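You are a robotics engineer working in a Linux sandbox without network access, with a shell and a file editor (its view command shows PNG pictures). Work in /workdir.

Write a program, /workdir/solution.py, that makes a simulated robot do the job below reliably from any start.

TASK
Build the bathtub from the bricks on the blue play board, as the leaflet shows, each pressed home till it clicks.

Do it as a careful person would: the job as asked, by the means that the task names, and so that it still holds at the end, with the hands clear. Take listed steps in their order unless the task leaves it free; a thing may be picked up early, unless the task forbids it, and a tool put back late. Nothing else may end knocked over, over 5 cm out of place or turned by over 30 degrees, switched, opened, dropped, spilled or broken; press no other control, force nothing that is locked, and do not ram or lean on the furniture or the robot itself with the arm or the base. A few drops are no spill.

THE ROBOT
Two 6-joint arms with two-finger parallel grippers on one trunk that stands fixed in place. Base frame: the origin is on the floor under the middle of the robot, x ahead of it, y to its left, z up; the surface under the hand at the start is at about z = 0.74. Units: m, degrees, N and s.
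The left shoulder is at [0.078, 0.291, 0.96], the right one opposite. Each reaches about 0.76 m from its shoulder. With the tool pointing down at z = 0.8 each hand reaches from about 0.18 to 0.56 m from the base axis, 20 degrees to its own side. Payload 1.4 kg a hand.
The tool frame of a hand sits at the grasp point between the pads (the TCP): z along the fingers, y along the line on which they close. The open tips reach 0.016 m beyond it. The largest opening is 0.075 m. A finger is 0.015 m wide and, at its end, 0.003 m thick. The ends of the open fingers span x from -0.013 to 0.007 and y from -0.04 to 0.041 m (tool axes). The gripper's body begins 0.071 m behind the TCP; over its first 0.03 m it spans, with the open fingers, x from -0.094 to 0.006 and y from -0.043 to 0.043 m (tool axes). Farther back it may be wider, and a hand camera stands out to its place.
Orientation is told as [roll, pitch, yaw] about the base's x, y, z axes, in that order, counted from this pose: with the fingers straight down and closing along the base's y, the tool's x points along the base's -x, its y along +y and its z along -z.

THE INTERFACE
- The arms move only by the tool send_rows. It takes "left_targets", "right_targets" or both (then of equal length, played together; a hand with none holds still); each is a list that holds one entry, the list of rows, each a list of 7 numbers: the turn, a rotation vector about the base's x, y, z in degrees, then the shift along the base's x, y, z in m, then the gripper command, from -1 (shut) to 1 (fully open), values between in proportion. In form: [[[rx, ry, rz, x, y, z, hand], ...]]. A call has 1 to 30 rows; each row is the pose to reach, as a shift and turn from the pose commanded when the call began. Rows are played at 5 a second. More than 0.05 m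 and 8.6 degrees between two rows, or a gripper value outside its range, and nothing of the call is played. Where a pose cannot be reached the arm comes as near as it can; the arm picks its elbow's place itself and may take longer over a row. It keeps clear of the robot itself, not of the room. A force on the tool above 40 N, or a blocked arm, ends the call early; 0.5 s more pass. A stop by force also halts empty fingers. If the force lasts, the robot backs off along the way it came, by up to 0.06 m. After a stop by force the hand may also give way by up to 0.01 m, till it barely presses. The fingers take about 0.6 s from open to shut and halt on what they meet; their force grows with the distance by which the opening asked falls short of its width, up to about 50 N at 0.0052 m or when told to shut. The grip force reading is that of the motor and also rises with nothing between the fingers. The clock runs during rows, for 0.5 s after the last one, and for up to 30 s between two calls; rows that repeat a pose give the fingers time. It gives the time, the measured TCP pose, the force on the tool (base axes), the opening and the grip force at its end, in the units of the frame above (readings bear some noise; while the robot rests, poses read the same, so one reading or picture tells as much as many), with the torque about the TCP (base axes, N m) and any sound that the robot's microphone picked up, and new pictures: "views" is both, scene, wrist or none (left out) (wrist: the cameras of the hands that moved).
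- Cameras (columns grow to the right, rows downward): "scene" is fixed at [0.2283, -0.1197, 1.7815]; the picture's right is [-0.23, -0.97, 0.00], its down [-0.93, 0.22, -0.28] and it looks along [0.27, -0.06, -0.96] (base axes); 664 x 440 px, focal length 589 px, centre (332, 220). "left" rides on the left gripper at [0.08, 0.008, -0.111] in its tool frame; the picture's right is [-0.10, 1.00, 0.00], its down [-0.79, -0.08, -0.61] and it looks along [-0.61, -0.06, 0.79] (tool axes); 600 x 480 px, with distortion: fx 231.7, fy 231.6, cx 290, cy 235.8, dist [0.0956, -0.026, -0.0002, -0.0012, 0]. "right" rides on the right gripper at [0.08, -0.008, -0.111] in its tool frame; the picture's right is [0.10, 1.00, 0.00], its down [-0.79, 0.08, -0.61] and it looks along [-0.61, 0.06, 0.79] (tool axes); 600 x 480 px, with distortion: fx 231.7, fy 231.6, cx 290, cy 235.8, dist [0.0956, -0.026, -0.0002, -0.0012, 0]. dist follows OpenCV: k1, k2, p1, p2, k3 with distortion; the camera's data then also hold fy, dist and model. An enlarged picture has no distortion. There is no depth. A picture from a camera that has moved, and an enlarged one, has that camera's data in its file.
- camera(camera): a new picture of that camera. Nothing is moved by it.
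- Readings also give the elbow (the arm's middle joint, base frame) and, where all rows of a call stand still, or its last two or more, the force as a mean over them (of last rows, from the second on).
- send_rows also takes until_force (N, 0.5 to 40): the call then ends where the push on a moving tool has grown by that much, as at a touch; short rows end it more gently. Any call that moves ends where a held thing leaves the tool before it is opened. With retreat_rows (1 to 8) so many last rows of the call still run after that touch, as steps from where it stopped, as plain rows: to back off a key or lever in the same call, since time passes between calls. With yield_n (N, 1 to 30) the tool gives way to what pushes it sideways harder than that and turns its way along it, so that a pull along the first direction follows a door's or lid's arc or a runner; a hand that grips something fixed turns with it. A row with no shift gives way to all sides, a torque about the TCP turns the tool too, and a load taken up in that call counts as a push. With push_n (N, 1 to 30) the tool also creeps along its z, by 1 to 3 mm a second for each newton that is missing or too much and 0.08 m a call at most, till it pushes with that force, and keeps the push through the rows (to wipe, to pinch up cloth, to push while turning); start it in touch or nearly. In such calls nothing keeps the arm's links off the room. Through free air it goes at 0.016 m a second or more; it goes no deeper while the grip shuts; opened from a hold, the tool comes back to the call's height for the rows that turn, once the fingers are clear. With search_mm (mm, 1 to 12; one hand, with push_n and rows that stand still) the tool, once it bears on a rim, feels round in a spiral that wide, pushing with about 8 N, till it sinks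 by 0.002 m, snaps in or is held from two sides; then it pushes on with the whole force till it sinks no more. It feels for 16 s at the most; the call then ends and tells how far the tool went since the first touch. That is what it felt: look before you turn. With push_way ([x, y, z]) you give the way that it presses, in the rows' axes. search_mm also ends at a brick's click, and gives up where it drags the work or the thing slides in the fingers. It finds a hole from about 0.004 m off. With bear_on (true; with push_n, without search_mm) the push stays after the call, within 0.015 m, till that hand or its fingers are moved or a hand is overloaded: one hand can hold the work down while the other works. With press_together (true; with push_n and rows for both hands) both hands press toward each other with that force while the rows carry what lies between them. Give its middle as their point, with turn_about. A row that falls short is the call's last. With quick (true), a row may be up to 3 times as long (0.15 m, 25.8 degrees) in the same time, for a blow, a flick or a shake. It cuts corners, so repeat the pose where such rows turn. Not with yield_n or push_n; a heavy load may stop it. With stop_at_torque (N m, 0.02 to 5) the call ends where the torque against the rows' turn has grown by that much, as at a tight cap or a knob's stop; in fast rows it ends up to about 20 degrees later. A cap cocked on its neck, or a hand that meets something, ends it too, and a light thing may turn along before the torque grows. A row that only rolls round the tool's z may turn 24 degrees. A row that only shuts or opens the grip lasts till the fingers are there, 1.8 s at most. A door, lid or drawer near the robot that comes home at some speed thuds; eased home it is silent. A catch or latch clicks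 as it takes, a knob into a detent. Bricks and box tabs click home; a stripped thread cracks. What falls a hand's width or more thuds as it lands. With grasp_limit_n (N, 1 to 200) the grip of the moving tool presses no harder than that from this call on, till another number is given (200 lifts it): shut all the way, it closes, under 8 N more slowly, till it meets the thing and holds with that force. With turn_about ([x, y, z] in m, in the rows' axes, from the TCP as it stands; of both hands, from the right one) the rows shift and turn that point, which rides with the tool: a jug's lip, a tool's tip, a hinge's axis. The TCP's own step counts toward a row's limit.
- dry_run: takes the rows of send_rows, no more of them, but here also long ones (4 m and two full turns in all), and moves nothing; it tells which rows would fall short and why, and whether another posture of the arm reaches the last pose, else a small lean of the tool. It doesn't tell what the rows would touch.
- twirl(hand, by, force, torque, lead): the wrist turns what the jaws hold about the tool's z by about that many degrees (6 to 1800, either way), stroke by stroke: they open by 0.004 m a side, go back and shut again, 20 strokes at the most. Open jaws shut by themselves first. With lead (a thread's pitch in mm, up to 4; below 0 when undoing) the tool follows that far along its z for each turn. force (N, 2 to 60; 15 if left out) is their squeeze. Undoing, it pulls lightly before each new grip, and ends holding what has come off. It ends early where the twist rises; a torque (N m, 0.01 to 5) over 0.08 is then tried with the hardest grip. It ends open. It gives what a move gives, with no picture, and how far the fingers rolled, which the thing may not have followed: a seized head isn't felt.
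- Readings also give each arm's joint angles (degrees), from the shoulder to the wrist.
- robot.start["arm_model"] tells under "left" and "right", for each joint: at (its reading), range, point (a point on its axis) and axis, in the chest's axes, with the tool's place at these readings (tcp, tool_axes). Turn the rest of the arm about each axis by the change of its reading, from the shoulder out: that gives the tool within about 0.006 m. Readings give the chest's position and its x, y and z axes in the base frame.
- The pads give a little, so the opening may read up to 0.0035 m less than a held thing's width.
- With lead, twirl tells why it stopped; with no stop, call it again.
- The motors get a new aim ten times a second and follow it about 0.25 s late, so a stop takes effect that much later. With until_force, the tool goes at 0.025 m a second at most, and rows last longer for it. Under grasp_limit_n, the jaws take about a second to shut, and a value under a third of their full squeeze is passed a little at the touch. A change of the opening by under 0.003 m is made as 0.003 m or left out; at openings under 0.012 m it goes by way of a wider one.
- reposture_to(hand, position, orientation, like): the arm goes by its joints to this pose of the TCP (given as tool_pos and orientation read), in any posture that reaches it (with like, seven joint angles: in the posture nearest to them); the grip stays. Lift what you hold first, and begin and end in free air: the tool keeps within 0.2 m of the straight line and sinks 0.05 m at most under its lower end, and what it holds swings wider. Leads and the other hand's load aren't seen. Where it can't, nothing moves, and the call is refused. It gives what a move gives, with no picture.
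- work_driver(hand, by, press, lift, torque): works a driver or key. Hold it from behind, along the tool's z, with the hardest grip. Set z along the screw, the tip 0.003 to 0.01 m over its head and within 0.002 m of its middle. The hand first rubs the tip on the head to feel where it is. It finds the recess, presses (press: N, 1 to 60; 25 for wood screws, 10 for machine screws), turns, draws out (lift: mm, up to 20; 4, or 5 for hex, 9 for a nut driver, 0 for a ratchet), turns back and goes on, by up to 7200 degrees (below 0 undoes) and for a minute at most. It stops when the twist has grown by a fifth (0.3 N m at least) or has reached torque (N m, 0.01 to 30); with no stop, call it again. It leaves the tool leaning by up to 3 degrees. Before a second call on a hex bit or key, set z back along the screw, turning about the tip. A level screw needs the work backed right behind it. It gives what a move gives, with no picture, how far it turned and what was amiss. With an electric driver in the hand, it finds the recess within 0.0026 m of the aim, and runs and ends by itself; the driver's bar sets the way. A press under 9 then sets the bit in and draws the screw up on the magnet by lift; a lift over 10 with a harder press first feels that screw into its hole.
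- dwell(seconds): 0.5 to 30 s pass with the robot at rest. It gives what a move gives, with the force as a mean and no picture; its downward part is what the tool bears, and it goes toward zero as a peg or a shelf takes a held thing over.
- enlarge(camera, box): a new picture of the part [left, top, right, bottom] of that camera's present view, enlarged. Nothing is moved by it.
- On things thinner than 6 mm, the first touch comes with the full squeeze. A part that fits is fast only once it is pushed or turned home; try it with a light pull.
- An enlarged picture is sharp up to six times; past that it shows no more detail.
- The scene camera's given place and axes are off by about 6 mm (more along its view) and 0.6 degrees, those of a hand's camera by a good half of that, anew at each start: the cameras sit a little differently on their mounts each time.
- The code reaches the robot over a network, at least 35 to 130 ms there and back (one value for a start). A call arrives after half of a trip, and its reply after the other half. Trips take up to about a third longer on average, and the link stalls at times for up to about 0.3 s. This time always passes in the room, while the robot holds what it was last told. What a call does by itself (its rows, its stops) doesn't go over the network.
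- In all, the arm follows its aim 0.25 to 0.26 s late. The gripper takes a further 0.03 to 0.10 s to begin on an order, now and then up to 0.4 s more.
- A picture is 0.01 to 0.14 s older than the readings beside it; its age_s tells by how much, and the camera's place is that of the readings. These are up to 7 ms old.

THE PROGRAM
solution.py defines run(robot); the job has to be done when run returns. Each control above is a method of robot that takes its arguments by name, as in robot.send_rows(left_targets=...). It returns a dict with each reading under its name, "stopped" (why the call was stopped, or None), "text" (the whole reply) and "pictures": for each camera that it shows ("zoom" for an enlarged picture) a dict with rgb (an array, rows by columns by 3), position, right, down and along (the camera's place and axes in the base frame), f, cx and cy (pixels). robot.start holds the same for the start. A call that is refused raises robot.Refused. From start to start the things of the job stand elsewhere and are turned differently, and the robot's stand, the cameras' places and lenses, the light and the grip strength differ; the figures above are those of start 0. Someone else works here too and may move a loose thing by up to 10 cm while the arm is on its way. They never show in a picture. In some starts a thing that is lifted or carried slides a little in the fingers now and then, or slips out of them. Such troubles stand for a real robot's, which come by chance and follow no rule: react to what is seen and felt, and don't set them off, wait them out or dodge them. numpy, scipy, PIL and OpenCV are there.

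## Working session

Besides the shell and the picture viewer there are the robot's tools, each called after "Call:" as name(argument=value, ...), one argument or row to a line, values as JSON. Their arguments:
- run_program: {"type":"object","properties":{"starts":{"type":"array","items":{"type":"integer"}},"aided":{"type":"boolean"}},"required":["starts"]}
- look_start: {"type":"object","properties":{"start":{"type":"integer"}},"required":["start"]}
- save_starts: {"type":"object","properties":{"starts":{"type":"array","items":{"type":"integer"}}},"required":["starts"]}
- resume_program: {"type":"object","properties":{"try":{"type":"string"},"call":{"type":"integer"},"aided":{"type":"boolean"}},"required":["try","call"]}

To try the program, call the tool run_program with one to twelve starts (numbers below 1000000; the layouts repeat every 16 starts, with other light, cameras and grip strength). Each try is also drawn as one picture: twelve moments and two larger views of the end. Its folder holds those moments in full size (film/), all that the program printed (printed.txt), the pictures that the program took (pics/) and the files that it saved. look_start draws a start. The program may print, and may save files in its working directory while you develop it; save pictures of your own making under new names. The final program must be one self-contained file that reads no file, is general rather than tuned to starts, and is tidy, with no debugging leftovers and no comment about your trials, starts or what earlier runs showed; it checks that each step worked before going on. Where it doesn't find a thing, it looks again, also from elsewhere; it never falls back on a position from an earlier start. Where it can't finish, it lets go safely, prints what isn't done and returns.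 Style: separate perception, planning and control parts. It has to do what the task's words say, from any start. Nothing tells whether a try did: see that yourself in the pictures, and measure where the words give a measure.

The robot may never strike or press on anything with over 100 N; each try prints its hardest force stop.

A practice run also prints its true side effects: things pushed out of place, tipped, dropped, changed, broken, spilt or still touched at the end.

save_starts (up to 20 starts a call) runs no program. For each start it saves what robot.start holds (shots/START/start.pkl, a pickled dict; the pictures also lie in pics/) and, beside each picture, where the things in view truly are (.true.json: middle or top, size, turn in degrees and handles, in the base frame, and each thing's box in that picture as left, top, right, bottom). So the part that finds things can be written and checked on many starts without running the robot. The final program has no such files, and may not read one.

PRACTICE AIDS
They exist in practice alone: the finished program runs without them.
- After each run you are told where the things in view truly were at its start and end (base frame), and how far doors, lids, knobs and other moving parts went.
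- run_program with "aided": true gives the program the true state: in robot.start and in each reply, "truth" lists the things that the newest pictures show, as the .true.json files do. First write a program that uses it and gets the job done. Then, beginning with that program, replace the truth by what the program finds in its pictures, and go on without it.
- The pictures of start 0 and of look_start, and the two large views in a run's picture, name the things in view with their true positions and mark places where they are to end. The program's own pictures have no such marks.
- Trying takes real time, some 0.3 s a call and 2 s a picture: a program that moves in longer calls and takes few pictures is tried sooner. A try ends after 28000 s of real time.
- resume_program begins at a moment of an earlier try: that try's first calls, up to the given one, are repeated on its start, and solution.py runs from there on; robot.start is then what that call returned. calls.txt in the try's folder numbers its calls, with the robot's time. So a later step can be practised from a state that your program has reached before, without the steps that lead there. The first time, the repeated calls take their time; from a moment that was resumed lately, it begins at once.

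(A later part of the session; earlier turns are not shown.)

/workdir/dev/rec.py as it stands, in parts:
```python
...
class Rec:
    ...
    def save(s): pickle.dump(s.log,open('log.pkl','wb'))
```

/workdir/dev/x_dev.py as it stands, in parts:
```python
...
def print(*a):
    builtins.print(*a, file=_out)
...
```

```bash
cd /workdir/dev; sed -n 330,610p g3_survey.py
```

```text
        return level
    rise = TABLE - apply(part.place, part.kind.corners)[:, 2].min()
    if rise > -6:
        sight = part.middle - view.camera[:3, 3]
        part.place = shift(*sight * rise / sight[2]) @ part.place
    return part


def without_doubles(parts):
    kept = []
    for part in sorted(parts, key=lambda p: (p.lost, not p.sure, p.kind != BASE, -p.evidence - 0.3 * p.fresh)):
        if not any(part.overlaps(other) for other in kept):
            kept.append(part)
    return kept


def levelling(sightings, pivot, spreads):
    """The rise and the tilt about the pivot that set parts level on their ground.

    A sighting is a pose, its information matrix in the room's axes, and the height of its ground."""
    terms = []
    for place, information, ground in sightings:
        spread = 4 * np.linalg.inv(information + 1e-3 * np.eye(6))[2:5, 2:5] + np.diag([0.3, 0.1, 0.1]) ** 2
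        x, y = np.radians(place[:2, 3] - pivot[:2])
        terms.append((np.array([[1, y, -x], [0, 1, 0], [0, 0, 1]]), np.linalg.inv(spread),
                      np.r_[ground - place[2, 3], turn_of(turn_onto(place[:3, 2], Z))[:2]]))
    change = np.zeros(3)
    for width in (30, 15, 8, 4, 3, 3):
        matrix, pull = np.diag(np.asarray(spreads, float) ** -2), np.zeros(3)
        for jacobian, weight, miss in terms:
            rest = miss - jacobian @ change
            weight = weight / (1 + rest @ weight @ rest / width ** 2)
            matrix, pull = matrix + jacobian.T @ weight @ jacobian, pull + jacobian.T @ weight @ miss
        change = np.linalg.solve(matrix, pull)
    return shift(*pivot + change[0] * Z) @ pose(turn([*change[1:], 0])) @ shift(*-pivot)


def in_room_axes(information, camera):
    axes = np.kron(np.eye(2), camera[:3, :3])
    return axes @ information @ axes.T


@dataclass
class Board:
    """The play board: its front and back edges as lines x(y), and its ends."""

    front: np.ndarray
    back: np.ndarray
    ends: tuple

    def ground(self, points):
        x, y = np.asarray(points)[..., 0], np.asarray(points)[..., 1]
        inside = (x > np.polyval(self.front, y)) & (x < np.polyval(self.back, y))
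        return np.where(inside & (y > self.ends[0]) & (y < self.ends[1]), BOARD, TABLE)


def board_rim(view, parts):
    """Points of the room where the blue board meets the table, each with its outward direction."""
    free = (view.blocked | cv2.dilate(cover(view, parts), np.ones((9, 9), np.uint8))) == 0
    smooth = cv2.blur(view.smooth, (5, 5))
    blueness = np.log(smooth[..., 2] / smooth[..., 0])
    neutral = blueness[free & (np.abs(blueness) < 0.25)]
    blue = free & (blueness > (np.median(neutral) if len(neutral) else 0) + 0.24)
    blue = cv2.morphologyEx(blue.astype(np.uint8), cv2.MORPH_OPEN, np.ones((21, 21), np.uint8))
    table = cv2.morphologyEx((free & (blue == 0)).astype(np.uint8), cv2.MORPH_OPEN, np.ones((15, 15), np.uint8))
    rows, columns = np.nonzero(blue & cv2.dilate(table, np.ones((3, 3), np.uint8)))
    soft = cv2.blur(table.astype(np.float32) - blue, (15, 15))
    outward = unit(np.c_[cv2.Sobel(soft, -1, 1, 0)[rows, columns], cv2.Sobel(soft, -1, 0, 1)[rows, columns]])
    return np.c_[on_level(view, np.c_[columns, rows], BOARD)[:, :2], outward @ view.camera[:2, :2].T]


def find_board(rims):
    """The board from points of its rim. Bricks may hide its long edges near the ends, so the short edges count too."""
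    rim, lines, along = np.vstack(rims), [], []
    for side in (-1, 1):
        points = rim[side * rim[:, 2] > 0.95]
        if len(points) < 200:
            return None
        line = np.array([0, np.median(points[:, 0])])
        for width in (25, 10):
            near = points[np.abs(points[:, 0] - np.polyval(line, points[:, 1])) < width]
            line = np.polyfit(near[:, 1], near[:, 0], 1)
        lines.append(line)
        along.extend(near[:, 1])
    x, y, _, outward = rim.T
    ends, between = [], (x > np.polyval(lines[0], y)) & (x < np.polyval(lines[1], y))
    for side, end in zip((-1, 1), np.percentile(along, (0.5, 99.5))):
        edge = y[between & (side * outward > 0.95) & (np.abs(y - end - 60 * side) < 80)]
        ends.append(np.median(edge) if len(edge) > 100 else end)
    return Board(*lines, tuple(ends))


def track(picture, model, place, reach, prior, screens=(), turns=(0,)):
    """Find a model within reach (mm) of a pose in the camera's frame, also turned about the room's upright."""
    centre, upright = apply(place, model.centre), picture.camera[2, :3]
    pixels = reach * picture.f / centre[2]
    step = 2 if pixels < 40 else 4
    guesses = []
    for angle in turns:
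        guess = shift(*centre) @ spin(upright, angle) @ shift(*-centre) @ place
        rows = visible_edges(picture, model, guess, screens)
        rows = rows[::1 + len(rows) // 700]
        table = slide(picture, rows, guess, pixels, step, np.where(rows[:, 6] == OUTLINE, 2.0, 1.0))
        guesses += [(value, moved_in_view(picture, model, guess, offset))
                    for value, offset in peaks(table, 3, step)]
    guesses.sort(key=lambda guess: -guess[0])
    best = None
    for _, guess in guesses[:5]:
        fit = refine(picture, model, guess, (10, 7, 5, 4, 3, 2, 2), screens, (guess, prior[1]))
        if best is None or fit.score > best.score:
            best = fit
        if best.score > 0.8 or reach < 7 and best.score > 0.6:
            break
    return best_of_neighbours(picture, model, best, prior, screens)


def best_of_neighbours(picture, model, fit, prior, screens):
    """Studs repeat, so a fit may be whole studs off: move it by a stud while that fits better."""
    kind = model.members[0][0]
    moves = [sign * PITCH * axis for axis, studs in ((X, kind.studs_x), (Y, kind.studs_y)) if studs > 1
             for sign in (-1, 1)]
    while fit.score > 0.35 and fit.weakest < 0.8 * fit.score:
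        places = [fit.place @ shift(*move) for move in moves]
        others = [refine(picture, model, place, (4, 2), screens, (place, prior[1])) for place in places]
        better = max(others, key=lambda other: other.score, default=fit)
        if better.score < fit.score + 0.015:
            break
        fit = refine(picture, model, better.place, (3, 2), screens, (better.place, prior[1]))
    return fit


def find_near(picture, part, reach, others, least_edges=12):
    """The part as it is seen near its known place, or None; others are the (model, pose) pairs that may hide it.

    In a wide search it may also be nearer or farther than was thought."""
    back = inverse(picture.camera)
    centre = apply(back @ part.place, part.model.centre)
    if centre[2] < 40:
        return None
    turns = (0, -4, 4) if reach > 10 and part.kind.studs_x > 2 else (0,)
    screens, fits = [(model, back @ place) for model, place in others], []
    for farther in (0, -7, 7, -14, 14) if reach > 10 else (0,):
        place, tilt = shift(*farther * unit(centre)) @ back @ part.place, 1.5 if part.level and not farther else 4
        prior = belief(place, back[:3, :3], (15, 15, 4), (tilt, tilt, 6))
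        fits.append(track(picture, part.model, place, reach, prior, screens, turns))
        if fits[-1].score > 0.74:
            break
    fit = max(fits, key=lambda option: max(option.score, 0.68))
    found = replace(part, place=picture.camera @ fit.place)
    show(picture, fit, 'sight')
    log(' fit', part.kind, '%.2f/%.2f' % (fit.score, fit.weakest), len(fit.rows), '' if part.kind == BASE or has_colour(picture, found) else 'NOCOLOUR')
    if fit.score < (0.6 if reach > 10 else 0.5) or len(fit.rows) < least_edges:
        return None
    return found if part.kind == BASE or fit.weakest > 0.3 and (reach < 10 or has_colour(picture, found)) else None


@dataclass
class Held:
    """A part in the fingers: the tool's pose in the part's frame, as last seen and as first gripped."""

    part: Part
    grasp: object
    hold: np.ndarray
    anchor: np.ndarray
    perched: bool = False


def find_in_fingers(picture, tool, opening, held, spreads, others):
    """The tool's pose in the held part's frame, or None; tool is its pose in the camera's frame.

    A picture tells little of a small brick's distance and lean. But the pads keep it square, and as a rule
    where they took it, within these spreads along the tool's axes."""
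    model = held.part.model.facing(apply(held.anchor, inverse(tool)[:3, 3] * [1, 0, 1]))
    screens = [(other, inverse(picture.camera) @ place) for other, place in others]
    screens.append((Fingers(picture, tool, opening), tool))
    picture, place = picture.masked(0 * picture.blocked), tool @ inverse(held.hold)
    gripped = belief(tool @ inverse(held.anchor), tool[:3, :3], spreads, (0.2, 0.8, 0.2), apply(tool, 12 * Z))
    fit = refine(picture, model, place, (8, 6, 4, 3, 2, 2), screens, gripped)
    if fit.score < 0.8:
        free = track(picture, model, place, 10, belief(place, tool[:3, :3], (3, 1, 3), (1, 5, 1)), screens)
        again = refine(picture, model, free.place, (4, 3, 2, 2), screens, gripped)
        log('  free %.2f again %.2f first %.2f' % (free.score, again.score, fit.score))
        fit = max((fit, 0.0), (again, 0.02), (free, 0.15), key=lambda entry: entry[0].score - entry[1])[0]
    show(picture, fit, 'held')
    log(' held %.2f/%.2f' % (fit.score, fit.weakest), 'slid', difference(inverse(tool) @ fit.place, inverse(held.anchor)), 'w %.1f' % opening)
    return inverse(fit.place) @ tool if fit.score > 0.52 else None


def height_on_tub(picture, step, tub):
    """How high a step's brick stands over its place, if it is seen squarely there; the tub's model is without it."""
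    seat, model = inverse(picture.camera) @ tub.place @ step.place, model_of(step.kind)
    screens = [(tub.model, inverse(picture.camera) @ tub.place)]
    prior = belief(seat @ shift(0, 0, 2), seat[:3, :3], (0.04, 0.04, 4), (0.5, 1, 0.2))
    fits = [refine(picture, model, seat @ shift(0, 0, height), (6, 4, 3, 2), screens, prior) for height in (0, 2, 4)]
    fit = max(fits, key=lambda option: option.score)
    height = apply(inverse(seat), fit.place[:3, 3])[2]
    show(picture, fit, 'seated')
    log(' seated %.2f height %.2f' % (fit.score, height), len(fit.rows))
    return height if fit.score > 0.68 and -2 < height < 6 else None


@cache
def walls(step):
    """The bricks right beside a step's place, as (direction in the base's frame, height over the place)."""
    model, built = model_of(step.kind), tub_model(LEAFLET.index(step))
    rim = apply(step.place, model.edges[model.edges[:, 2] == 0, :3])
    found = []
    for direction in (X, -X, Y, -Y):
        heights = [height for height in (PLATE, 2 * PLATE, BRICK)
                   if built.distance(rim + 2 * direction + (height - 1) * Z).min() == 0]
        found += [(direction, max(heights))] if heights else []
    return found


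@cache
def footing(step):
    """The studs that a step's brick goes onto, in the frame of its place."""
    studs = np.vstack([apply(inverse(step.place) @ place, kind.studs + kind.height * Z)
                       for kind, place in tub_model(LEAFLET.index(step)).members])
    return studs[(np.abs(studs) < [*step.kind.half[:2], 1]).all(1)]


class Reading:
    """Where a brick is seen from its place. Its distance from the camera is less sure than its direction."""

    def __init__(self, step, tub, place, eye):
        seat = tub @ step.place
        self.place, self.error = place, difference(place, seat)
        self.error[5] *= step.kind.symmetry > 1
        sight = apply(place, step.kind.height * Z) - eye
        self.slope = sight[:2] / -sight[2]
        self.walls = [(tub[:2, :3] @ direction, height) for direction, height in walls(step)]
        studs = footing(step) @ seat[:3, :3].T
        self.middle = seat[:3, 3] + studs.mean(0)
        self.lean = float(-np.cross(np.radians(self.error[3:]), studs)[:, 2].min())
        self.twist = float(np.radians(abs(self.error[5])) * np.linalg.norm(studs, axis=1).max())
        self.height = self.error[2]
        self.centred_height = self.height + self.error[:2] @ self.slope / (self.slope @ self.slope)
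        self.across = norm(self.aside(self.centred_height))

    def aside(self, height):
        """How far the brick is to the side of its place, if it truly is this high over it."""
        return self.error[:2] + (self.height - height) * self.slope

    @property
    def level(self):
        """The height of what is most likely to bear the brick: its studs or a brick beside it."""
        levels = [STUD_HEIGHT]
        for direction, height in self.walls:
            levels += [level for level, overlap in ((height, 0.2), (height + STUD_HEIGHT, 3.0))
                       if self.aside(level + self.lean) @ direction + self.twist > overlap]
        return min(levels, key=lambda level: abs(self.height - self.lean - 0.4 - level))

    @property
    def clearance(self):
        """How high the brick seems to hang over that level."""
        return self.height - self.lean - 0.4 - self.level

    @property
    def miss(self):
        """The error (x, y, z, yaw) that a hop has to mend."""
        height = self.height - 0.4 if self.clearance > 4.5 else self.level + self.lean
        return np.r_[self.aside(height), 0, self.error[5] * (self.twist > 0.12)]

    def on_studs(self, leeway=0.0):
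        """Whether the brick sits so squarely on its studs that they may have entered it."""
        highest = min([7.5] + [height - 0.8 for _, height in self.walls]) if self.centred_height > 2.4 - leeway else 3
        misfits = (self.across - 0.6, self.twist - 0.5, self.centred_height - self.lean - 4.5, self.height - highest)
        return max(misfits) < leeway

    @property
    def astray(self):
        return self.lean > 0.9 or norm(self.error[3:5]) > 3 or norm(self.error[:2]) > (4.5 if self.height < 2.5 else 9)

    def is_like(self, other):
        return norm(self.aside(STUD_HEIGHT) - other.aside(STUD_HEIGHT)) < 0.15

    def is_home(self, tolerance):
        return max(self.centred_height + self.lean, self.across, self.height / 2) < tolerance
```

```bash
cd /workdir/dev; cat x_dev.py mk.sh; cat /tmp/e.py /tmp/e1.py /tmp/r.py; cat /tmp/b/rp2.py; cd ../runs; cat 039_start100/pics/995_zoom.json; python - <<'E'
import re
for r,(a,b) in (('039_start100',(1010,1330)),):
    L=[l.split() for l in open(r+'/calls.txt')]
    print(' '.join(f"{l[0]}:{l[1]}:{l[3][:2]}" for l in L if a<float(l[1])<b))
E
```

```text
# ---- development helpers ----
import pickle, builtins, os, time, sys, traceback
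np.set_printoptions(suppress=True, linewidth=220, precision=2)
_out = open('out.txt', 'a', buffering=1)
def print(*a):
    builtins.print(*a, file=_out)
T0 = time.time()
class Rec:
    def __init__(s, robot): s.robot = robot; s.start = s.start0 = robot.start; s.log = []; s.Refused = robot.Refused; s.calls = 0
    def __getattr__(s, n):
        def f(**kw):
            r = getattr(s.robot, n)(**kw); s.calls += 1
            s.log.append((n, kw, {k: v for k, v in r.items() if k not in ('pictures', 'truth')})); return r
        return f
rec = Rec
log = print
_n = [0]
def show(picture, fit, tag):
    img = picture.rgb.copy(); img[picture.blocked > 0] = img[picture.blocked > 0] * 0.7
    px = picture.project(apply(fit.place, fit.rows[:, :3]))
    for p, s in zip(px, fit.support): cv2.circle(img, tuple((np.clip(p, -99, 999) * 16).round().astype(int).tolist()), 9, (255, 255, 0) if s > .4 else (255, 0, 0), -1, cv2.LINE_AA, 4)
    _n[0] += 1; cv2.imwrite('d%03d_%s.jpg' % (_n[0], tag), img[..., ::-1]); _out.write('[%d]' % _n[0])
def keep(view, found):
    _n[0] += 1; pickle.dump(dict(rgb=view.rgb, f=view.f, centre=view.centre, camera=view.camera, blocked=view.blocked), open('v%03d.pkl' % _n[0], 'wb'))
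    print('[%d] view' % _n[0], ' '.join('%s%d:%d' % (p.kind.colour[:2], len(p.kind.studs), 100 * p.evidence) for p in found))
def dump(b):
    pickle.dump(b.right.robot.log, open('log.pkl', 'wb')); return 'END rt %.0f' % (time.time() - T0)
def freeze(b):
    robot = b.right.robot
    if time.time() - T0 > CAP or os.path.exists('/tmp/stop') or os.path.exists('stop'): raise Defeat('of the time cap')
    if b.scene.tub is None: return ''
    def part(p): return dict(kind=KINDS.index(p.kind), place=p.place, evidence=p.evidence, level=p.level, lost=p.lost, view=id(p.view) if p.view is not None else None)
    def arm(a): return {k: (v if k != 'reply' else {x: y for x, y in v.items() if x not in ('pictures', 'arm_model')}) for k, v in a.__dict__.items() if k not in ('robot', 'kinematics')}
    d = dict(arms=[arm(a) for a in b.arms], board=b.scene.board.__dict__, loose=[part(p) for p in b.scene.loose], tub=part(b.scene.tub), built=b.scene.built,
             fastened=b.fastened, active=b.active.side, moved=b.planner.sitings[0])
    if not os.path.exists('start.pkl'): pickle.dump(robot.start0, open('start.pkl', 'wb'))
    pickle.dump(d, open('s%04d.pkl' % robot.calls, 'wb')); return ''
def thaw(robot, path):
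    d = pickle.load(open(path, 'rb')); robot.start = robot.start0 = pickle.load(open(os.path.dirname(path) + '/start.pkl', 'rb')); b = Builder(robot); views = {None: None}
    for a, s in zip(b.arms, d['arms']): a.__dict__.update(s)
    b.active = b.right if d['active'] == 'right' else b.left; b.planner.sitings[0] = d['moved']
    def part(p): k = KINDS[p['kind']]; return Part(k, p['place'], tub_model(d['built']) if k == BASE else model_of(k), p['evidence'], p['level'], False, views.setdefault(p['view'], object()), p['lost'])
    b.scene.__dict__.update(board=Board(**d['board']), loose=[part(p) for p in d['loose']], tub=part(d['tub']), built=d['built'])
    b.fastened = d.get('fastened', d['built'])
    if 'fastened' not in d: b.right.clicks = d['built']; b.left.clicks = 0
    robot.calls = int(path[-8:-4]); return b
CAP = 9000
#!/bin/bash
cd /workdir/dev; cat g0_geom.py g0b_bricks.py g1_vision.py g3_survey.py g2_kin.py g4_plan.py g5_arm.py $(ls g6_*.py 2>/dev/null) "$@" > /workdir/solution.py; python -m py_compile /workdir/solution.py
_run = run
def run(robot):
    try: _run(robot)
    except Exception: log('CRASH', traceback.format_exc()[-1200:])
CAP = 14000
def run(robot):
    robot = rec(robot)
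    b = thaw(robot, '/workdir/runs/036_start82/s0496.pkl')
    b.recover = lambda f=b.recover, n=[0]: (n.append(1), f() if len(n) > 2 else None)
    b.scene.add_brick = lambda f=b.scene.add_brick: (f(), open('stop','w') if b.scene.built >= 12 else None)[0]
    try:
        try: b.build()
        except Defeat as d: print('DEFEAT', d)
        b.withdraw(); b.report(); log(dump(b))
    except Exception: log('CRASH', traceback.format_exc()[-1200:])
# replay a run's own solution on its recorded replies; dump weak first sights and all survey views
import sys,os,pickle,glob,json,types,numpy as np,cv2
cv2.setNumThreads(1)
from PIL import Image
run=sys.argv[1]; D=f'/workdir/runs/{run}'; W=f'/tmp/rp/{run}'; os.makedirs(W,exist_ok=True); os.chdir(W)
if os.path.exists('out.txt'): os.remove('out.txt')
m=types.ModuleType('sol'); sys.modules['sol']=m; exec(compile(open(D+'/solution.py').read(),'sol','exec'),m.__dict__)
L=pickle.load(open(D+'/log.pkl','rb'))
PICS=sorted(glob.glob(D+'/pics/*_zoom.json'),key=lambda p:int(os.path.basename(p).split('_')[0]))
class End(BaseException): pass
class Fake:
    Refused=KeyError
    def __init__(s): s.i=0; s.last=None; s.log=[]; s.start=s.start0=pickle.load(open(D+'/start.pkl','rb')); s.calls=0
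    def __getattr__(s,n):
        def f(**kw):
            if s.i>=len(L) or L[s.i][0]!=n: raise End
            r=dict(L[s.i][2]); s.i+=1; s.calls+=1
            if n=='enlarge':
                p=PICS.pop(0)[:-5]; d=json.load(open(p+'.json')); d['rgb']=np.array(Image.open(p+'.png').convert('RGB')); r['pictures']={'zoom':d}; s.last=p
            return r
        return f
fake=Fake(); out=[]; last={}
def show(picture,fit,tag): last['fit']=fit; m._n[0]+=1
def keep(*a): m._n[0]+=1
m.show=show; m.keep=keep; m.freeze=lambda *a:''
f0=m.find_near; rng=np.random.default_rng(0)
def spec(model): return [(m.KINDS.index(k),p) for k,p in model.members]
def find_near(picture,part,reach,others,least_edges=12):
    r=f0(picture,part,reach,others,least_edges)
    if reach>10 and least_edges==12 and (r is None or last['fit'].score<.68 or rng.random()<.06):
        out.append(dict(run=run,n=m._n[0],pic=fake.last,camera=picture.camera.copy(),blocked=np.packbits(picture.blocked),kind=m.KINDS.index(part.kind),built=len(part.model.members)-1,
            place=part.place.copy(),level=part.level,reach=reach,others=[(m.KINDS.index(o.members[0][0]),len(o.members)-1,p.copy()) for o,p in others],score=last['fit'].score,found=None if r is None else r.place.copy()))
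    return r
m.find_near=find_near
b=m.Builder(fake)
try: b.build()
except (End,m.Defeat): pass
pickle.dump(out,open(f'/tmp/fn/{run}.pkl','wb')); print(run,fake.i,len(L),len(out))
{"position": [0.4309, 0.1752, 1.0871], "right": [0.8687, -0.4944, -0.0297], "down": [-0.4599, -0.8274, 0.3225], "along": [-0.184, -0.2665, -0.9461], "f": 527.2, "cx": -60.0, "cy": 503.4, "age_s": 0.014}835:1010.2:se 836:1011.4:se 837:1013.0:se 838:1013.0:en 839:1017.6:se 840:1017.8:en 841:1019.3:se 842:1019.4:en 843:1021.2:se 844:1021.3:en 845:1022.6:se 846:1022.6:en 847:1024.2:se 848:1028.4:se 849:1028.5:en 850:1030.1:se 851:1030.1:en 852:1031.8:se 853:1031.9:en 854:1033.7:se 855:1033.8:en 856:1036.2:se 857:1036.2:en 858:1037.7:se 859:1039.1:se 860:1040.3:se 861:1041.5:se 862:1041.6:en 863:1046.0:se 864:1046.0:en 865:1047.5:se 866:1047.6:en 867:1049.9:se 868:1051.3:se 869:1054.9:se 870:1055.0:en 871:1056.5:se 872:1056.6:en 873:1058.1:se 874:1058.1:en 875:1059.4:se 876:1059.5:en 877:1061.0:se 878:1066.3:se 879:1066.3:en 880:1068.2:se 881:1068.3:en 882:1069.7:se 883:1069.8:en 884:1072.5:se 885:1072.6:en 886:1075.5:se 887:1075.6:en 888:1075.9:en 889:1077.3:se 890:1078.7:se 891:1079.7:se 892:1081.1:se 893:1081.2:en 894:1082.9:re 895:1087.9:se 896:1088.0:en 897:1088.1:en 898:1088.2:en 899:1088.3:en 900:1100.1:se 901:1100.2:en 902:1100.2:en 903:1100.3:en 904:1100.5:en 905:1117.4:se 906:1117.5:en 907:1117.6:en 908:1117.7:en 909:1117.8:en 910:1128.3:se 911:1128.4:en 912:1128.5:en 913:1128.6:en 914:1128.7:en 915:1134.2:se 916:1135.0:re 917:1141.4:se 918:1142.6:se 919:1142.6:en 920:1142.7:en 921:1142.8:en 922:1142.9:en 923:1150.1:se 924:1150.2:en 925:1150.3:en 926:1150.4:en 927:1150.5:en 928:1153.8:se 929:1153.9:en 930:1154.0:en 931:1154.1:en 932:1154.2:en 933:1157.8:se 934:1157.9:en 935:1158.0:en 936:1158.1:en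 937:1158.2:en 938:1165.7:se 939:1166.5:re 940:1172.9:se 941:1173.0:en 942:1173.1:en 943:1173.2:en 944:1173.3:en 945:1177.1:se 946:1177.3:en 947:1177.4:en 948:1177.5:en 949:1177.6:en 950:1195.5:se 951:1195.6:en 952:1195.7:en 953:1195.8:en 954:1195.9:en 955:1204.7:se 956:1204.8:en 957:1212.0:se 958:1212.7:re 959:1217.9:se 960:1218.0:en 961:1218.5:en 962:1220.2:se 963:1220.9:re 964:1224.4:se 965:1225.6:se 966:1225.6:en 967:1225.7:en 968:1225.8:en 969:1225.9:en 970:1228.8:se 971:1228.9:en 972:1229.0:en 973:1229.0:en 974:1229.2:en 975:1232.3:se 976:1232.3:en 977:1232.5:en 978:1232.6:en 979:1232.7:en 980:1245.2:se 981:1246.0:re 982:1252.2:se 983:1252.3:en 984:1252.4:en 985:1252.5:en 986:1252.6:en 987:1257.0:se 988:1257.0:en 989:1257.1:en 990:1257.2:en 991:1257.3:en 992:1271.4:se 993:1271.5:en 994:1271.6:en 995:1271.7:en 996:1271.8:en 997:1283.4:se 998:1284.2:re 999:1290.2:se 1000:1290.3:en 1001:1290.4:en 1002:1290.5:en 1003:1290.6:en 1004:1294.4:se 1005:1294.5:en 1006:1294.8:en 1007:1294.9:en 1008:1295.0:en 1009:1307.3:se 1010:1308.1:se 1011:1308.9:re 1012:1314.7:se 1013:1314.8:en 1014:1314.9:en 1015:1315.0:en 1016:1315.1:en 1017:1319.2:se 1018:1319.3:en 1019:1319.4:en 1020:1319.5:en 1021:1319.6:en 1022:1327.1:se 1023:1327.1:en 1024:1327.2:en 1025:1327.3:en 1026:1327.4:en
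```

```bash
cd /workdir/runs/039_start100; python - <<'E'
import glob,os
from PIL import Image, ImageDraw
P=sorted(glob.glob('pics/*_zoom.png'),key=lambda p:int(os.path.basename(p).split('_')[0]))
L=[l.split() for l in open('calls.txt')]
en=[int(l[0]) for l in L if l[3]=='enlarge']
print(len(P),len(en),P[:3],en[:3])
m=dict(zip(en,P))
sel=[c for c in en if 836<=c<=893]+[956,960,961]
M=Image.new('RGB',(6*270,4*230))
for i,c in enumerate(sel[-24:]):
    im=Image.open(m[c]).convert('RGB'); im.thumbnail((268,228)); ImageDraw.Draw(im).text((3,3),f'{c} {os.path.basename(m[c])[:4]}',fill='yellow'); M.paste(im,(i%6*270,i//6*230))
M.save('/tmp/m.jpg',quality=90)
E
```

```text
1082 1082 ['pics/007_zoom.png', 'pics/009_zoom.png', 'pics/011_zoom.png'] [6, 8, 10]
```

View /tmp/m.jpg

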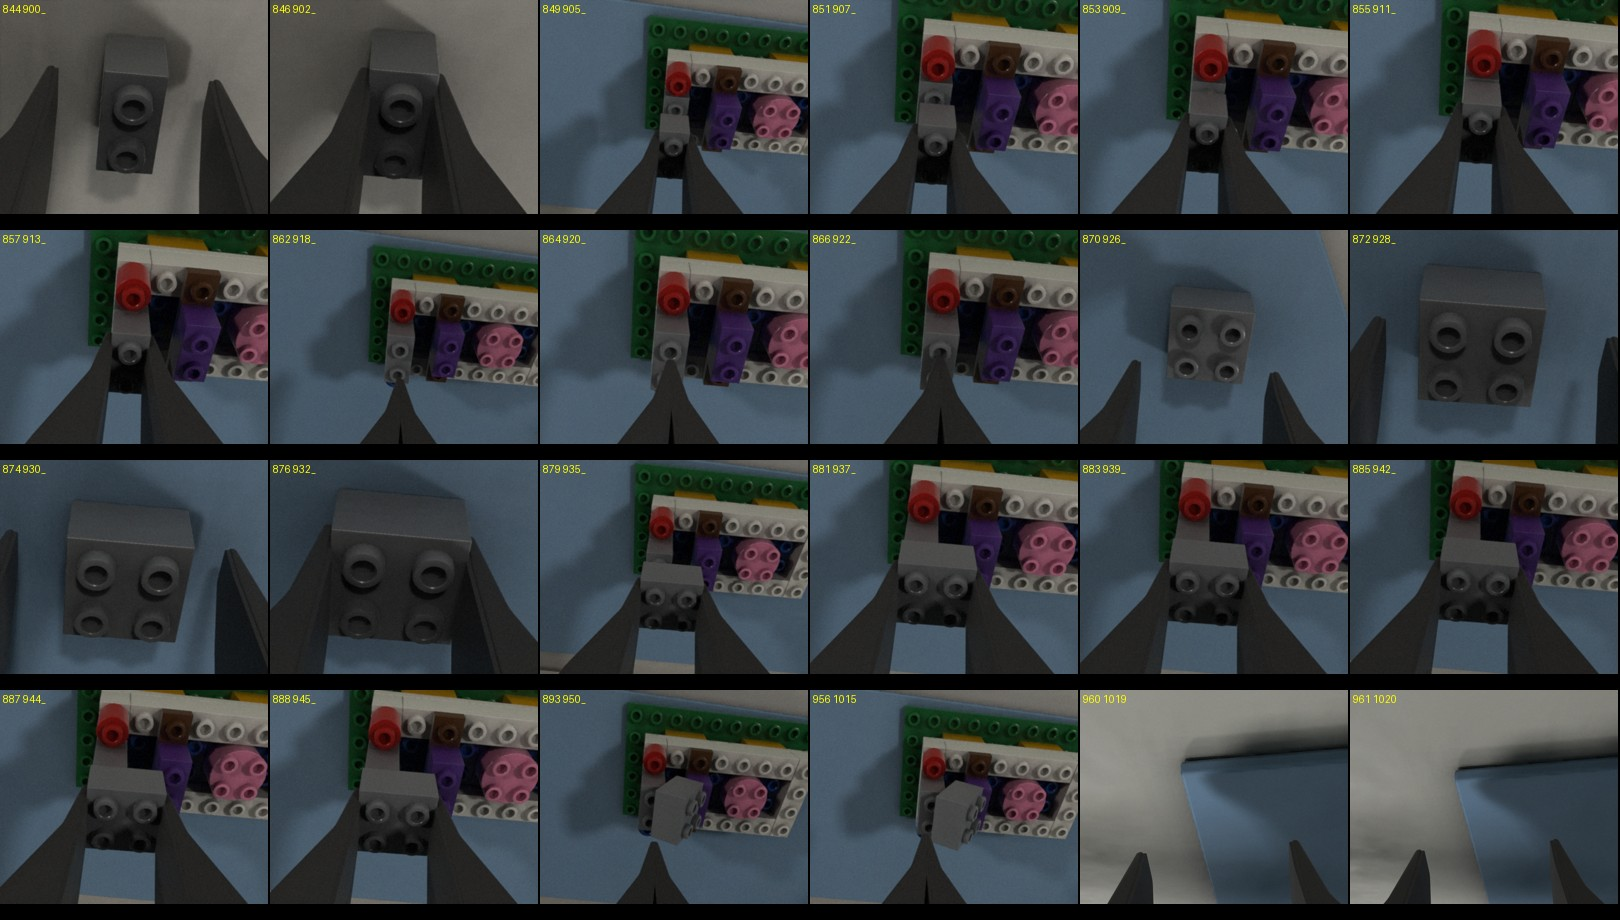

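```bash
cd /workdir/runs/039_start100; python - <<'E'
from PIL import Image, ImageDraw
import numpy as np
M=Image.new('RGB',(3*540,2*480))
for i,n in enumerate((939,942,944,945,950,1015)):
    im=Image.open(f'pics/{n}_zoom.png').convert('RGB'); print(im.size)
    a=(np.clip((np.array(im)/255.)**0.65,0,1)*255).astype('uint8'); im=Image.fromarray(a); im.thumbnail((540,480)) if im.size[0]>540 else None
    ImageDraw.Draw(im).text((3,3),str(n),fill='yellow'); M.paste(im,(i%3*540,i//3*480))
M.save('/tmp/m.jpg',quality=92)
E
cd /workdir/dev; cat g5_arm.py; sed -n 45,102p g0b_bricks.py
```

```text
(600, 479)
(600, 479)
(600, 479)
(600, 479)
(600, 479)
(600, 479)


# =============================================================================
# Control: one arm with its gripper and its camera
# =============================================================================

FRICTION = np.array([0.24, 0.84, 0.52, 0.38, 0.4, 0.34])
STIFFNESS = np.array([80.0, 80.0, 80.0, 10.0, 10.0, 10.0])
TRIMMING = [1, 3, 4, 5]
SPRING_BACK = 2.5


class Setback(Exception):
    """A step did not go as planned, and the table has to be looked at again."""


class Stopped(Setback):
    """The robot ended a move by itself, as it does when something holds the tool back."""


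class Arm:
    """Moves by joint angles, allowing for friction and for the error of its readings."""

    def __init__(self, robot, side):
        start = robot.start
        self.robot, self.side, self.reply = robot, side, start
        self.kinematics = Kinematics(start["arm_model"][side], 1000 * np.array(start["chest position"]))
        self.commanded, self.opening = read_pose(start, side), WIDEST
        self.lens = {key: value for key, value in start["pictures"][side].items() if key != "rgb"}
        self.tool_in_camera = inverse(Picture.read(start["pictures"][side]).camera) @ self.commanded
        self.error, self.friction = np.zeros(6), FRICTION.copy()
        self.slack, self.trimmed, self.lift = np.array([0.8 * FRICTION] * 2), np.zeros(6), 1.0
        self.slack[:, 1] = 1.2, 0.7
        self.clicks, self.pops, self.adrift, self.calibrated = 0, 0, True, False

    @property
    def angles(self):
        return np.delete(self.reply[self.side + "_joint angles"], 2)

    @property
    def width(self):
        return 1000 * self.reply[self.side + "_gripper_width"]

    @property
    def pose(self):
        return self.pose_at(self.angles)

    @property
    def camera(self):
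        return self.pose @ inverse(self.tool_in_camera)

    def _error_at(self, tool):
        return (self.error.reshape(2, 3) @ turn(self.kinematics.bearing(tool) * Z).T).ravel()

    def pose_at(self, angles):
        read = self.kinematics.forward(angles)
        return nudged(read, self._error_at(read))

    def angles_for(self, tool):
        return self.kinematics.solve(nudged(tool, -self._error_at(tool)))[0]

    def margin(self, tool):
        return self.kinematics.margin(nudged(tool, -self._error_at(tool)))

    def correct(self, tool):
        """Take this as the true pose of the tool."""
        read = self.kinematics.forward(self.angles)
        self.error = (difference(tool, read).reshape(2, 3) @ turn(self.kinematics.bearing(read) * Z)).ravel()

    def send(self, commands, opening=None):
        """Play joint commands, a row each, with more rows in between where a step is too long."""
        self.opening = self.opening if opening is None else min(opening, WIDEST)
        poses = [self.commanded]
        for command in commands:
            last, goal = poses[-1], self.kinematics.attainable(command)
            step = difference(goal, last)
            count = int(max(norm(step[:3]) / 48, norm(step[3:]) / 8.2)) + 1
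            poses += [blend(last, goal, (i + 1) / count) for i in range(count)]
        for start in range(1, len(poses), 30):
            batch = poses[start:start + 30]
            steps = [difference(p, self.commanded) for p in batch]
            rows = [[*step[3:].tolist(), *(step[:3] / 1000).tolist(), 2 * self.opening / WIDEST - 1] for step in steps]
            self.reply = self.robot.send_rows(**{self.side + "_targets": [rows]})
            self.clicks += str(self.reply.get("heard")).count("click")
            self.pops += str(self.reply.get("heard")).count("pop")
            if self.reply.get('heard') or 'held' in str(self.reply['stopped']): log('  HEARD', self.reply.get('heard'), self.reply['stopped'])
            self.commanded = batch[-1]
            self.adrift |= "out of reach" in self.reply["text"]
            if "out of reach" in self.reply["text"]: log('  OUT OF REACH')
            if self.reply["stopped"]:
                self.commanded, self.adrift = read_pose(self.reply, self.side), True
                raise Stopped(f"the {self.side} arm {self.reply['stopped'].split(';')[0]}")

    def anchor(self):
        """Rows count from the last command, which any stop leaves unsure: give the present pose outright."""
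        if self.adrift:
            here = self.reply
            try:
                self.reply = self.robot.reposture_to(
                    hand=self.side, position=here[self.side + "_tool_pos"],
                    orientation=here[self.side + "_orientation"], like=here[self.side + "_joint angles"])
            except self.robot.Refused:
                return
            self.commanded, self.adrift = read_pose(here, self.side), False

    def follow(self, path, opening=None, free=True):
        """Run through joint angles. In free air, learn the joints' friction; else a stop just means a touch."""
        steps = np.diff([self.angles, *path], axis=0)
        commands, way = [], np.zeros(6)
        for angles, step in zip(path, steps):
            way = np.where(np.abs(step) > 0.03, np.sign(step), way)
            commands.append(angles + self.friction * way)
        if not free:
            return self.push(commands + commands[-1:], opening)
        self.send(commands + commands[-1:], opening)
        if not self.adrift and path[-1][2] > 45:
            short = np.clip(path[-1] - self.angles, -0.5, 0.5) * (np.abs(steps[-3:].sum(0)) > 0.8)
            self.friction = np.clip(self.friction + 0.1 * way * short, 0.6 * FRICTION, 1.6 * FRICTION)

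    def push(self, commands, opening=None):
        """Play commands against something that bears the tool; after a stop, the arm springs back a little."""
        try:
            self.send(commands, opening)
        except Stopped as e:
            log('  push stopped', str(e)[30:90])
            self.commanded = shift(0, 0, -SPRING_BACK) @ self.commanded
            self.rest(rows=1)

    def glide(self, *goals, pace=12.0, opening=None, free=True):
        """Move the tool along straight lines, by pace millimetres a row."""
        path, last = [], self.pose
        for goal in goals:
            path += [self.angles_for(p) for p in straight(last, goal, pace)]
            last = goal
        self.follow(path, opening, free)

    def rest(self, opening=None, rows=2):
        """Stop pushing, and then set the fingers."""
        self.send([self.angles] * rows, opening)

    def lower(self, goal, depth=25):
        """Go down to a pose and on, by so much at most, till something bears the tool."""
        last = np.inf
        for extra in range(4, depth, 6):
            self.glide(shift(0, 0, -extra) @ goal, pace=7, free=False)
            height = self.pose[2, 3]
            if height > goal[2, 3] - extra + 7 or height > last - 2.5:
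                break
            last = height
        self.rest(rows=1)

    def trim(self, point, error, again, landing):
        """Mend a small error (x, y, z, yaw) at a point by kicks that overcome the joints' friction.

        With landing, the tool hops: the shoulder lifts it a little and sets it down again.
        With again, the error is what the last trim left, and the kicks are tuned by it."""
        angles, tool = self.angles, self.pose
        local = shift(*apply(inverse(tool), point))
        effects = np.array([difference(self.pose_at(angles + step) @ local, tool @ local)[[0, 1, 2, 5]]
                            for step in np.eye(6)[TRIMMING]]).T
        change = np.zeros(6)
        change[TRIMMING] = np.linalg.solve(effects, -np.asarray(error))
        if again:
            self._tune(change, landing)
        drop, change[1] = change[1], change[1] * (not landing)
        way = np.sign(change) * (np.abs(change) > 0.05)
        self.trimmed = change * np.abs(way)
        kick = angles + way * (self.slack[(way > 0) * 1, range(6)] + np.minimum(np.abs(change), 0.6)) + self.trimmed
        hold, shoulder = angles + self.trimmed, np.eye(6)[1]
        if landing:
            up, down = -(self.friction[1] + self.lift) * shoulder, (self.friction[1] + max(drop, 0)) * shoulder
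            self.push([angles + up, kick + up, kick + up, hold + down, hold + down + 0.6 * shoulder])
        else:
            self.push([kick, kick, hold])

    def _tune(self, left, landing):
        way = np.sign(self.trimmed)
        if landing and np.abs(left - self.trimmed)[3:5].max() < 0.035:
            self.lift = min(self.lift + 0.2, 2.5)
            return
        self.lift -= 0.03 * landing
        for joint in np.flatnonzero(way):
            index = int(way[joint] > 0), joint
            self.slack[index] = np.clip(self.slack[index] + np.clip(0.6 * way[joint] * left[joint], -0.15, 0.15),
                                        0, 2.5 * FRICTION[joint])

    def press(self, point, force, righting=(0, 0, 0)):
        """Press straight down through a point for a moment, while the tool turns about it by righting."""
        angles, tool, pivot = self.angles, self.pose, shift(*point)
        change = self.angles_for(pivot @ pose(turn(righting)) @ inverse(pivot) @ tool) - self.angles_for(tool)
        change += self.friction * np.clip(change / 0.2, -1, 1) * [1, 0, 0, 0, 1, 1]
        bend = np.degrees(self.kinematics.torques(angles, point, -force * Z) / STIFFNESS)
        self.push([angles + change + share * bend for share in (0.3, 0.6, 0.85, 1, 1, 1, 0.5, 0.05)])
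        log('press', force, 'right', np.array(righting), 'dq', self.angles - angles, self.reply.get('heard'))

    def picture(self, points, border=0.0):
        """An enlarged picture that shows these points of the room and a border around them, the gripper masked."""
        camera = self.camera
        points = apply(inverse(camera), np.vstack([points + border * way for way in (X, -X, Y, -Y)]))
        flat = np.clip(points[:, :2] / np.maximum(points[:, 2:], 20), -1.3, 1.3)
        square = (flat ** 2).sum(1, keepdims=True)
        k1, k2 = self.lens["dist"][:2]
        pixels = self.lens["f"] * flat * (1 + k1 * square + k2 * square ** 2) + [self.lens["cx"], self.lens["cy"]]
        size = np.array(self.robot.start["pictures"][self.side]["rgb"].shape[1::-1])
        half = np.minimum(size / 2, size / 2 * max(1 / 6, (np.ptp(pixels, axis=0) / size).max()))
        middle = np.clip((pixels.min(0) + pixels.max(0)) / 2, half, size - half)
        box = np.r_[middle - half, middle + half].round().astype(int).tolist()
        picture = Picture.read(self.robot.enlarge(camera=self.side, box=box)["pictures"]["zoom"])
        picture.camera = camera
        picture.blocked = gripper_mask(picture, self.tool_in_camera, self.width)
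        return picture

    def calibrate(self):
        """Find out how the camera sits on the gripper, from the look of the fingers."""
        shots = []
        for opening in (WIDEST, 22.0):
            self.rest(opening)
            picture = self.picture(apply(self.pose, list(product((-25, 15), (-62, 62), (-35, 25)))))
            picture.blocked[:] = 0
            shots.append((picture, self.width))
        score, tool = locate_fingers(shots, self.tool_in_camera)
        if score > 0.5:
            self.tool_in_camera, self.calibrated = tool, True

    def top_view(self):
        """The table under the camera as seen from straight above."""
        foot = self.camera[:3, 3] * [1, 1, 0] + STUD_LEVEL * Z
        frame = pose(turn(self.kinematics.bearing(self.pose) * Z), foot)
        tiles = [self.picture(apply(frame, list(product(outward, across, [0]))))
                 for outward in ((-125, 90), (80, 295)) for across in ((-185, 5), (-5, 185))]
        return top_view(tiles, self.camera)
        return 180 if self.studs_x != self.studs_y else 90 if self.studs_x > 1 else 1


BASE = Kind("green", 10, 6, PLATE)
FOOT = Kind("yellow", 4, 2, BRICK)
FLOOR = Kind("white", 8, 2, PLATE)
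WATER = Kind("blue", 3, 2, PLATE)
SIDE = Kind("white", 6, 1, BRICK)
END = Kind("white", 4, 1, BRICK)
BATHER = Kind("pink", 2, 2, BRICK, True)
TRAY = Kind("brown", 4, 1, PLATE)
SOAP = Kind("purple", 2, 1, BRICK)
PIPE = Kind("grey", 2, 1, BRICK)
HOT = Kind("red", 1, 1, BRICK, True)
COLD = Kind("blue", 1, 1, BRICK, True)
SPOUT = Kind("grey", 2, 2, BRICK)


@dataclass(frozen=True)
class Step:
    """A brick's place on the base: the column and row of its middle, and its height in plates."""

    number: int
    kind: Kind
    column: float
    row: float
    level: int
    crosswise: bool = False

    @property
    def place(self):
        return pose(turn(90 * self.crosswise * Z),
                    ((self.column - 4.5) * PITCH, (self.row - 2.5) * PITCH, self.level * PLATE))


LEAFLET = [
    Step(2, FOOT, 2.5, 2.5, 1, True), Step(2, FOOT, 6.5, 2.5, 1, True),
    Step(3, FLOOR, 4.5, 1.5, 4), Step(3, FLOOR, 4.5, 3.5, 4),
    Step(4, WATER, 3, 2.5, 5), Step(4, WATER, 6, 2.5, 5),
    Step(5, SIDE, 4.5, 4, 5), Step(5, SIDE, 4.5, 1, 5),
    Step(6, END, 1, 2.5, 5, True), Step(6, END, 8, 2.5, 5, True),
    Step(7, BATHER, 3.5, 2.5, 6), Step(7, TRAY, 6, 2.5, 8, True),
    Step(8, SOAP, 6, 2.5, 9, True), Step(8, PIPE, 8, 2.5, 8, True),
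    Step(9, COLD, 8, 4, 8), Step(9, HOT, 8, 1, 8),
    Step(10, PIPE, 8, 2.5, 11, True),
    Step(11, SPOUT, 7.5, 2.5, 14),
]
KINDS = [BASE, *dict.fromkeys(step.kind for step in LEAFLET)]


def is_symmetric(built):
    """Whether the tub with so many bricks looks the same after a half turn."""
    return all(replace(step, column=9 - step.column, row=5 - step.row) in LEAFLET[:built] for step in LEAFLET[:built])


def facing_right(place, built):
    """Of two poses in which the tub looks the same, the one with the tap end toward the robot's right."""
    return place @ spin(Z, 180) if is_symmetric(built) and place[1, 0] > 0 else place
```

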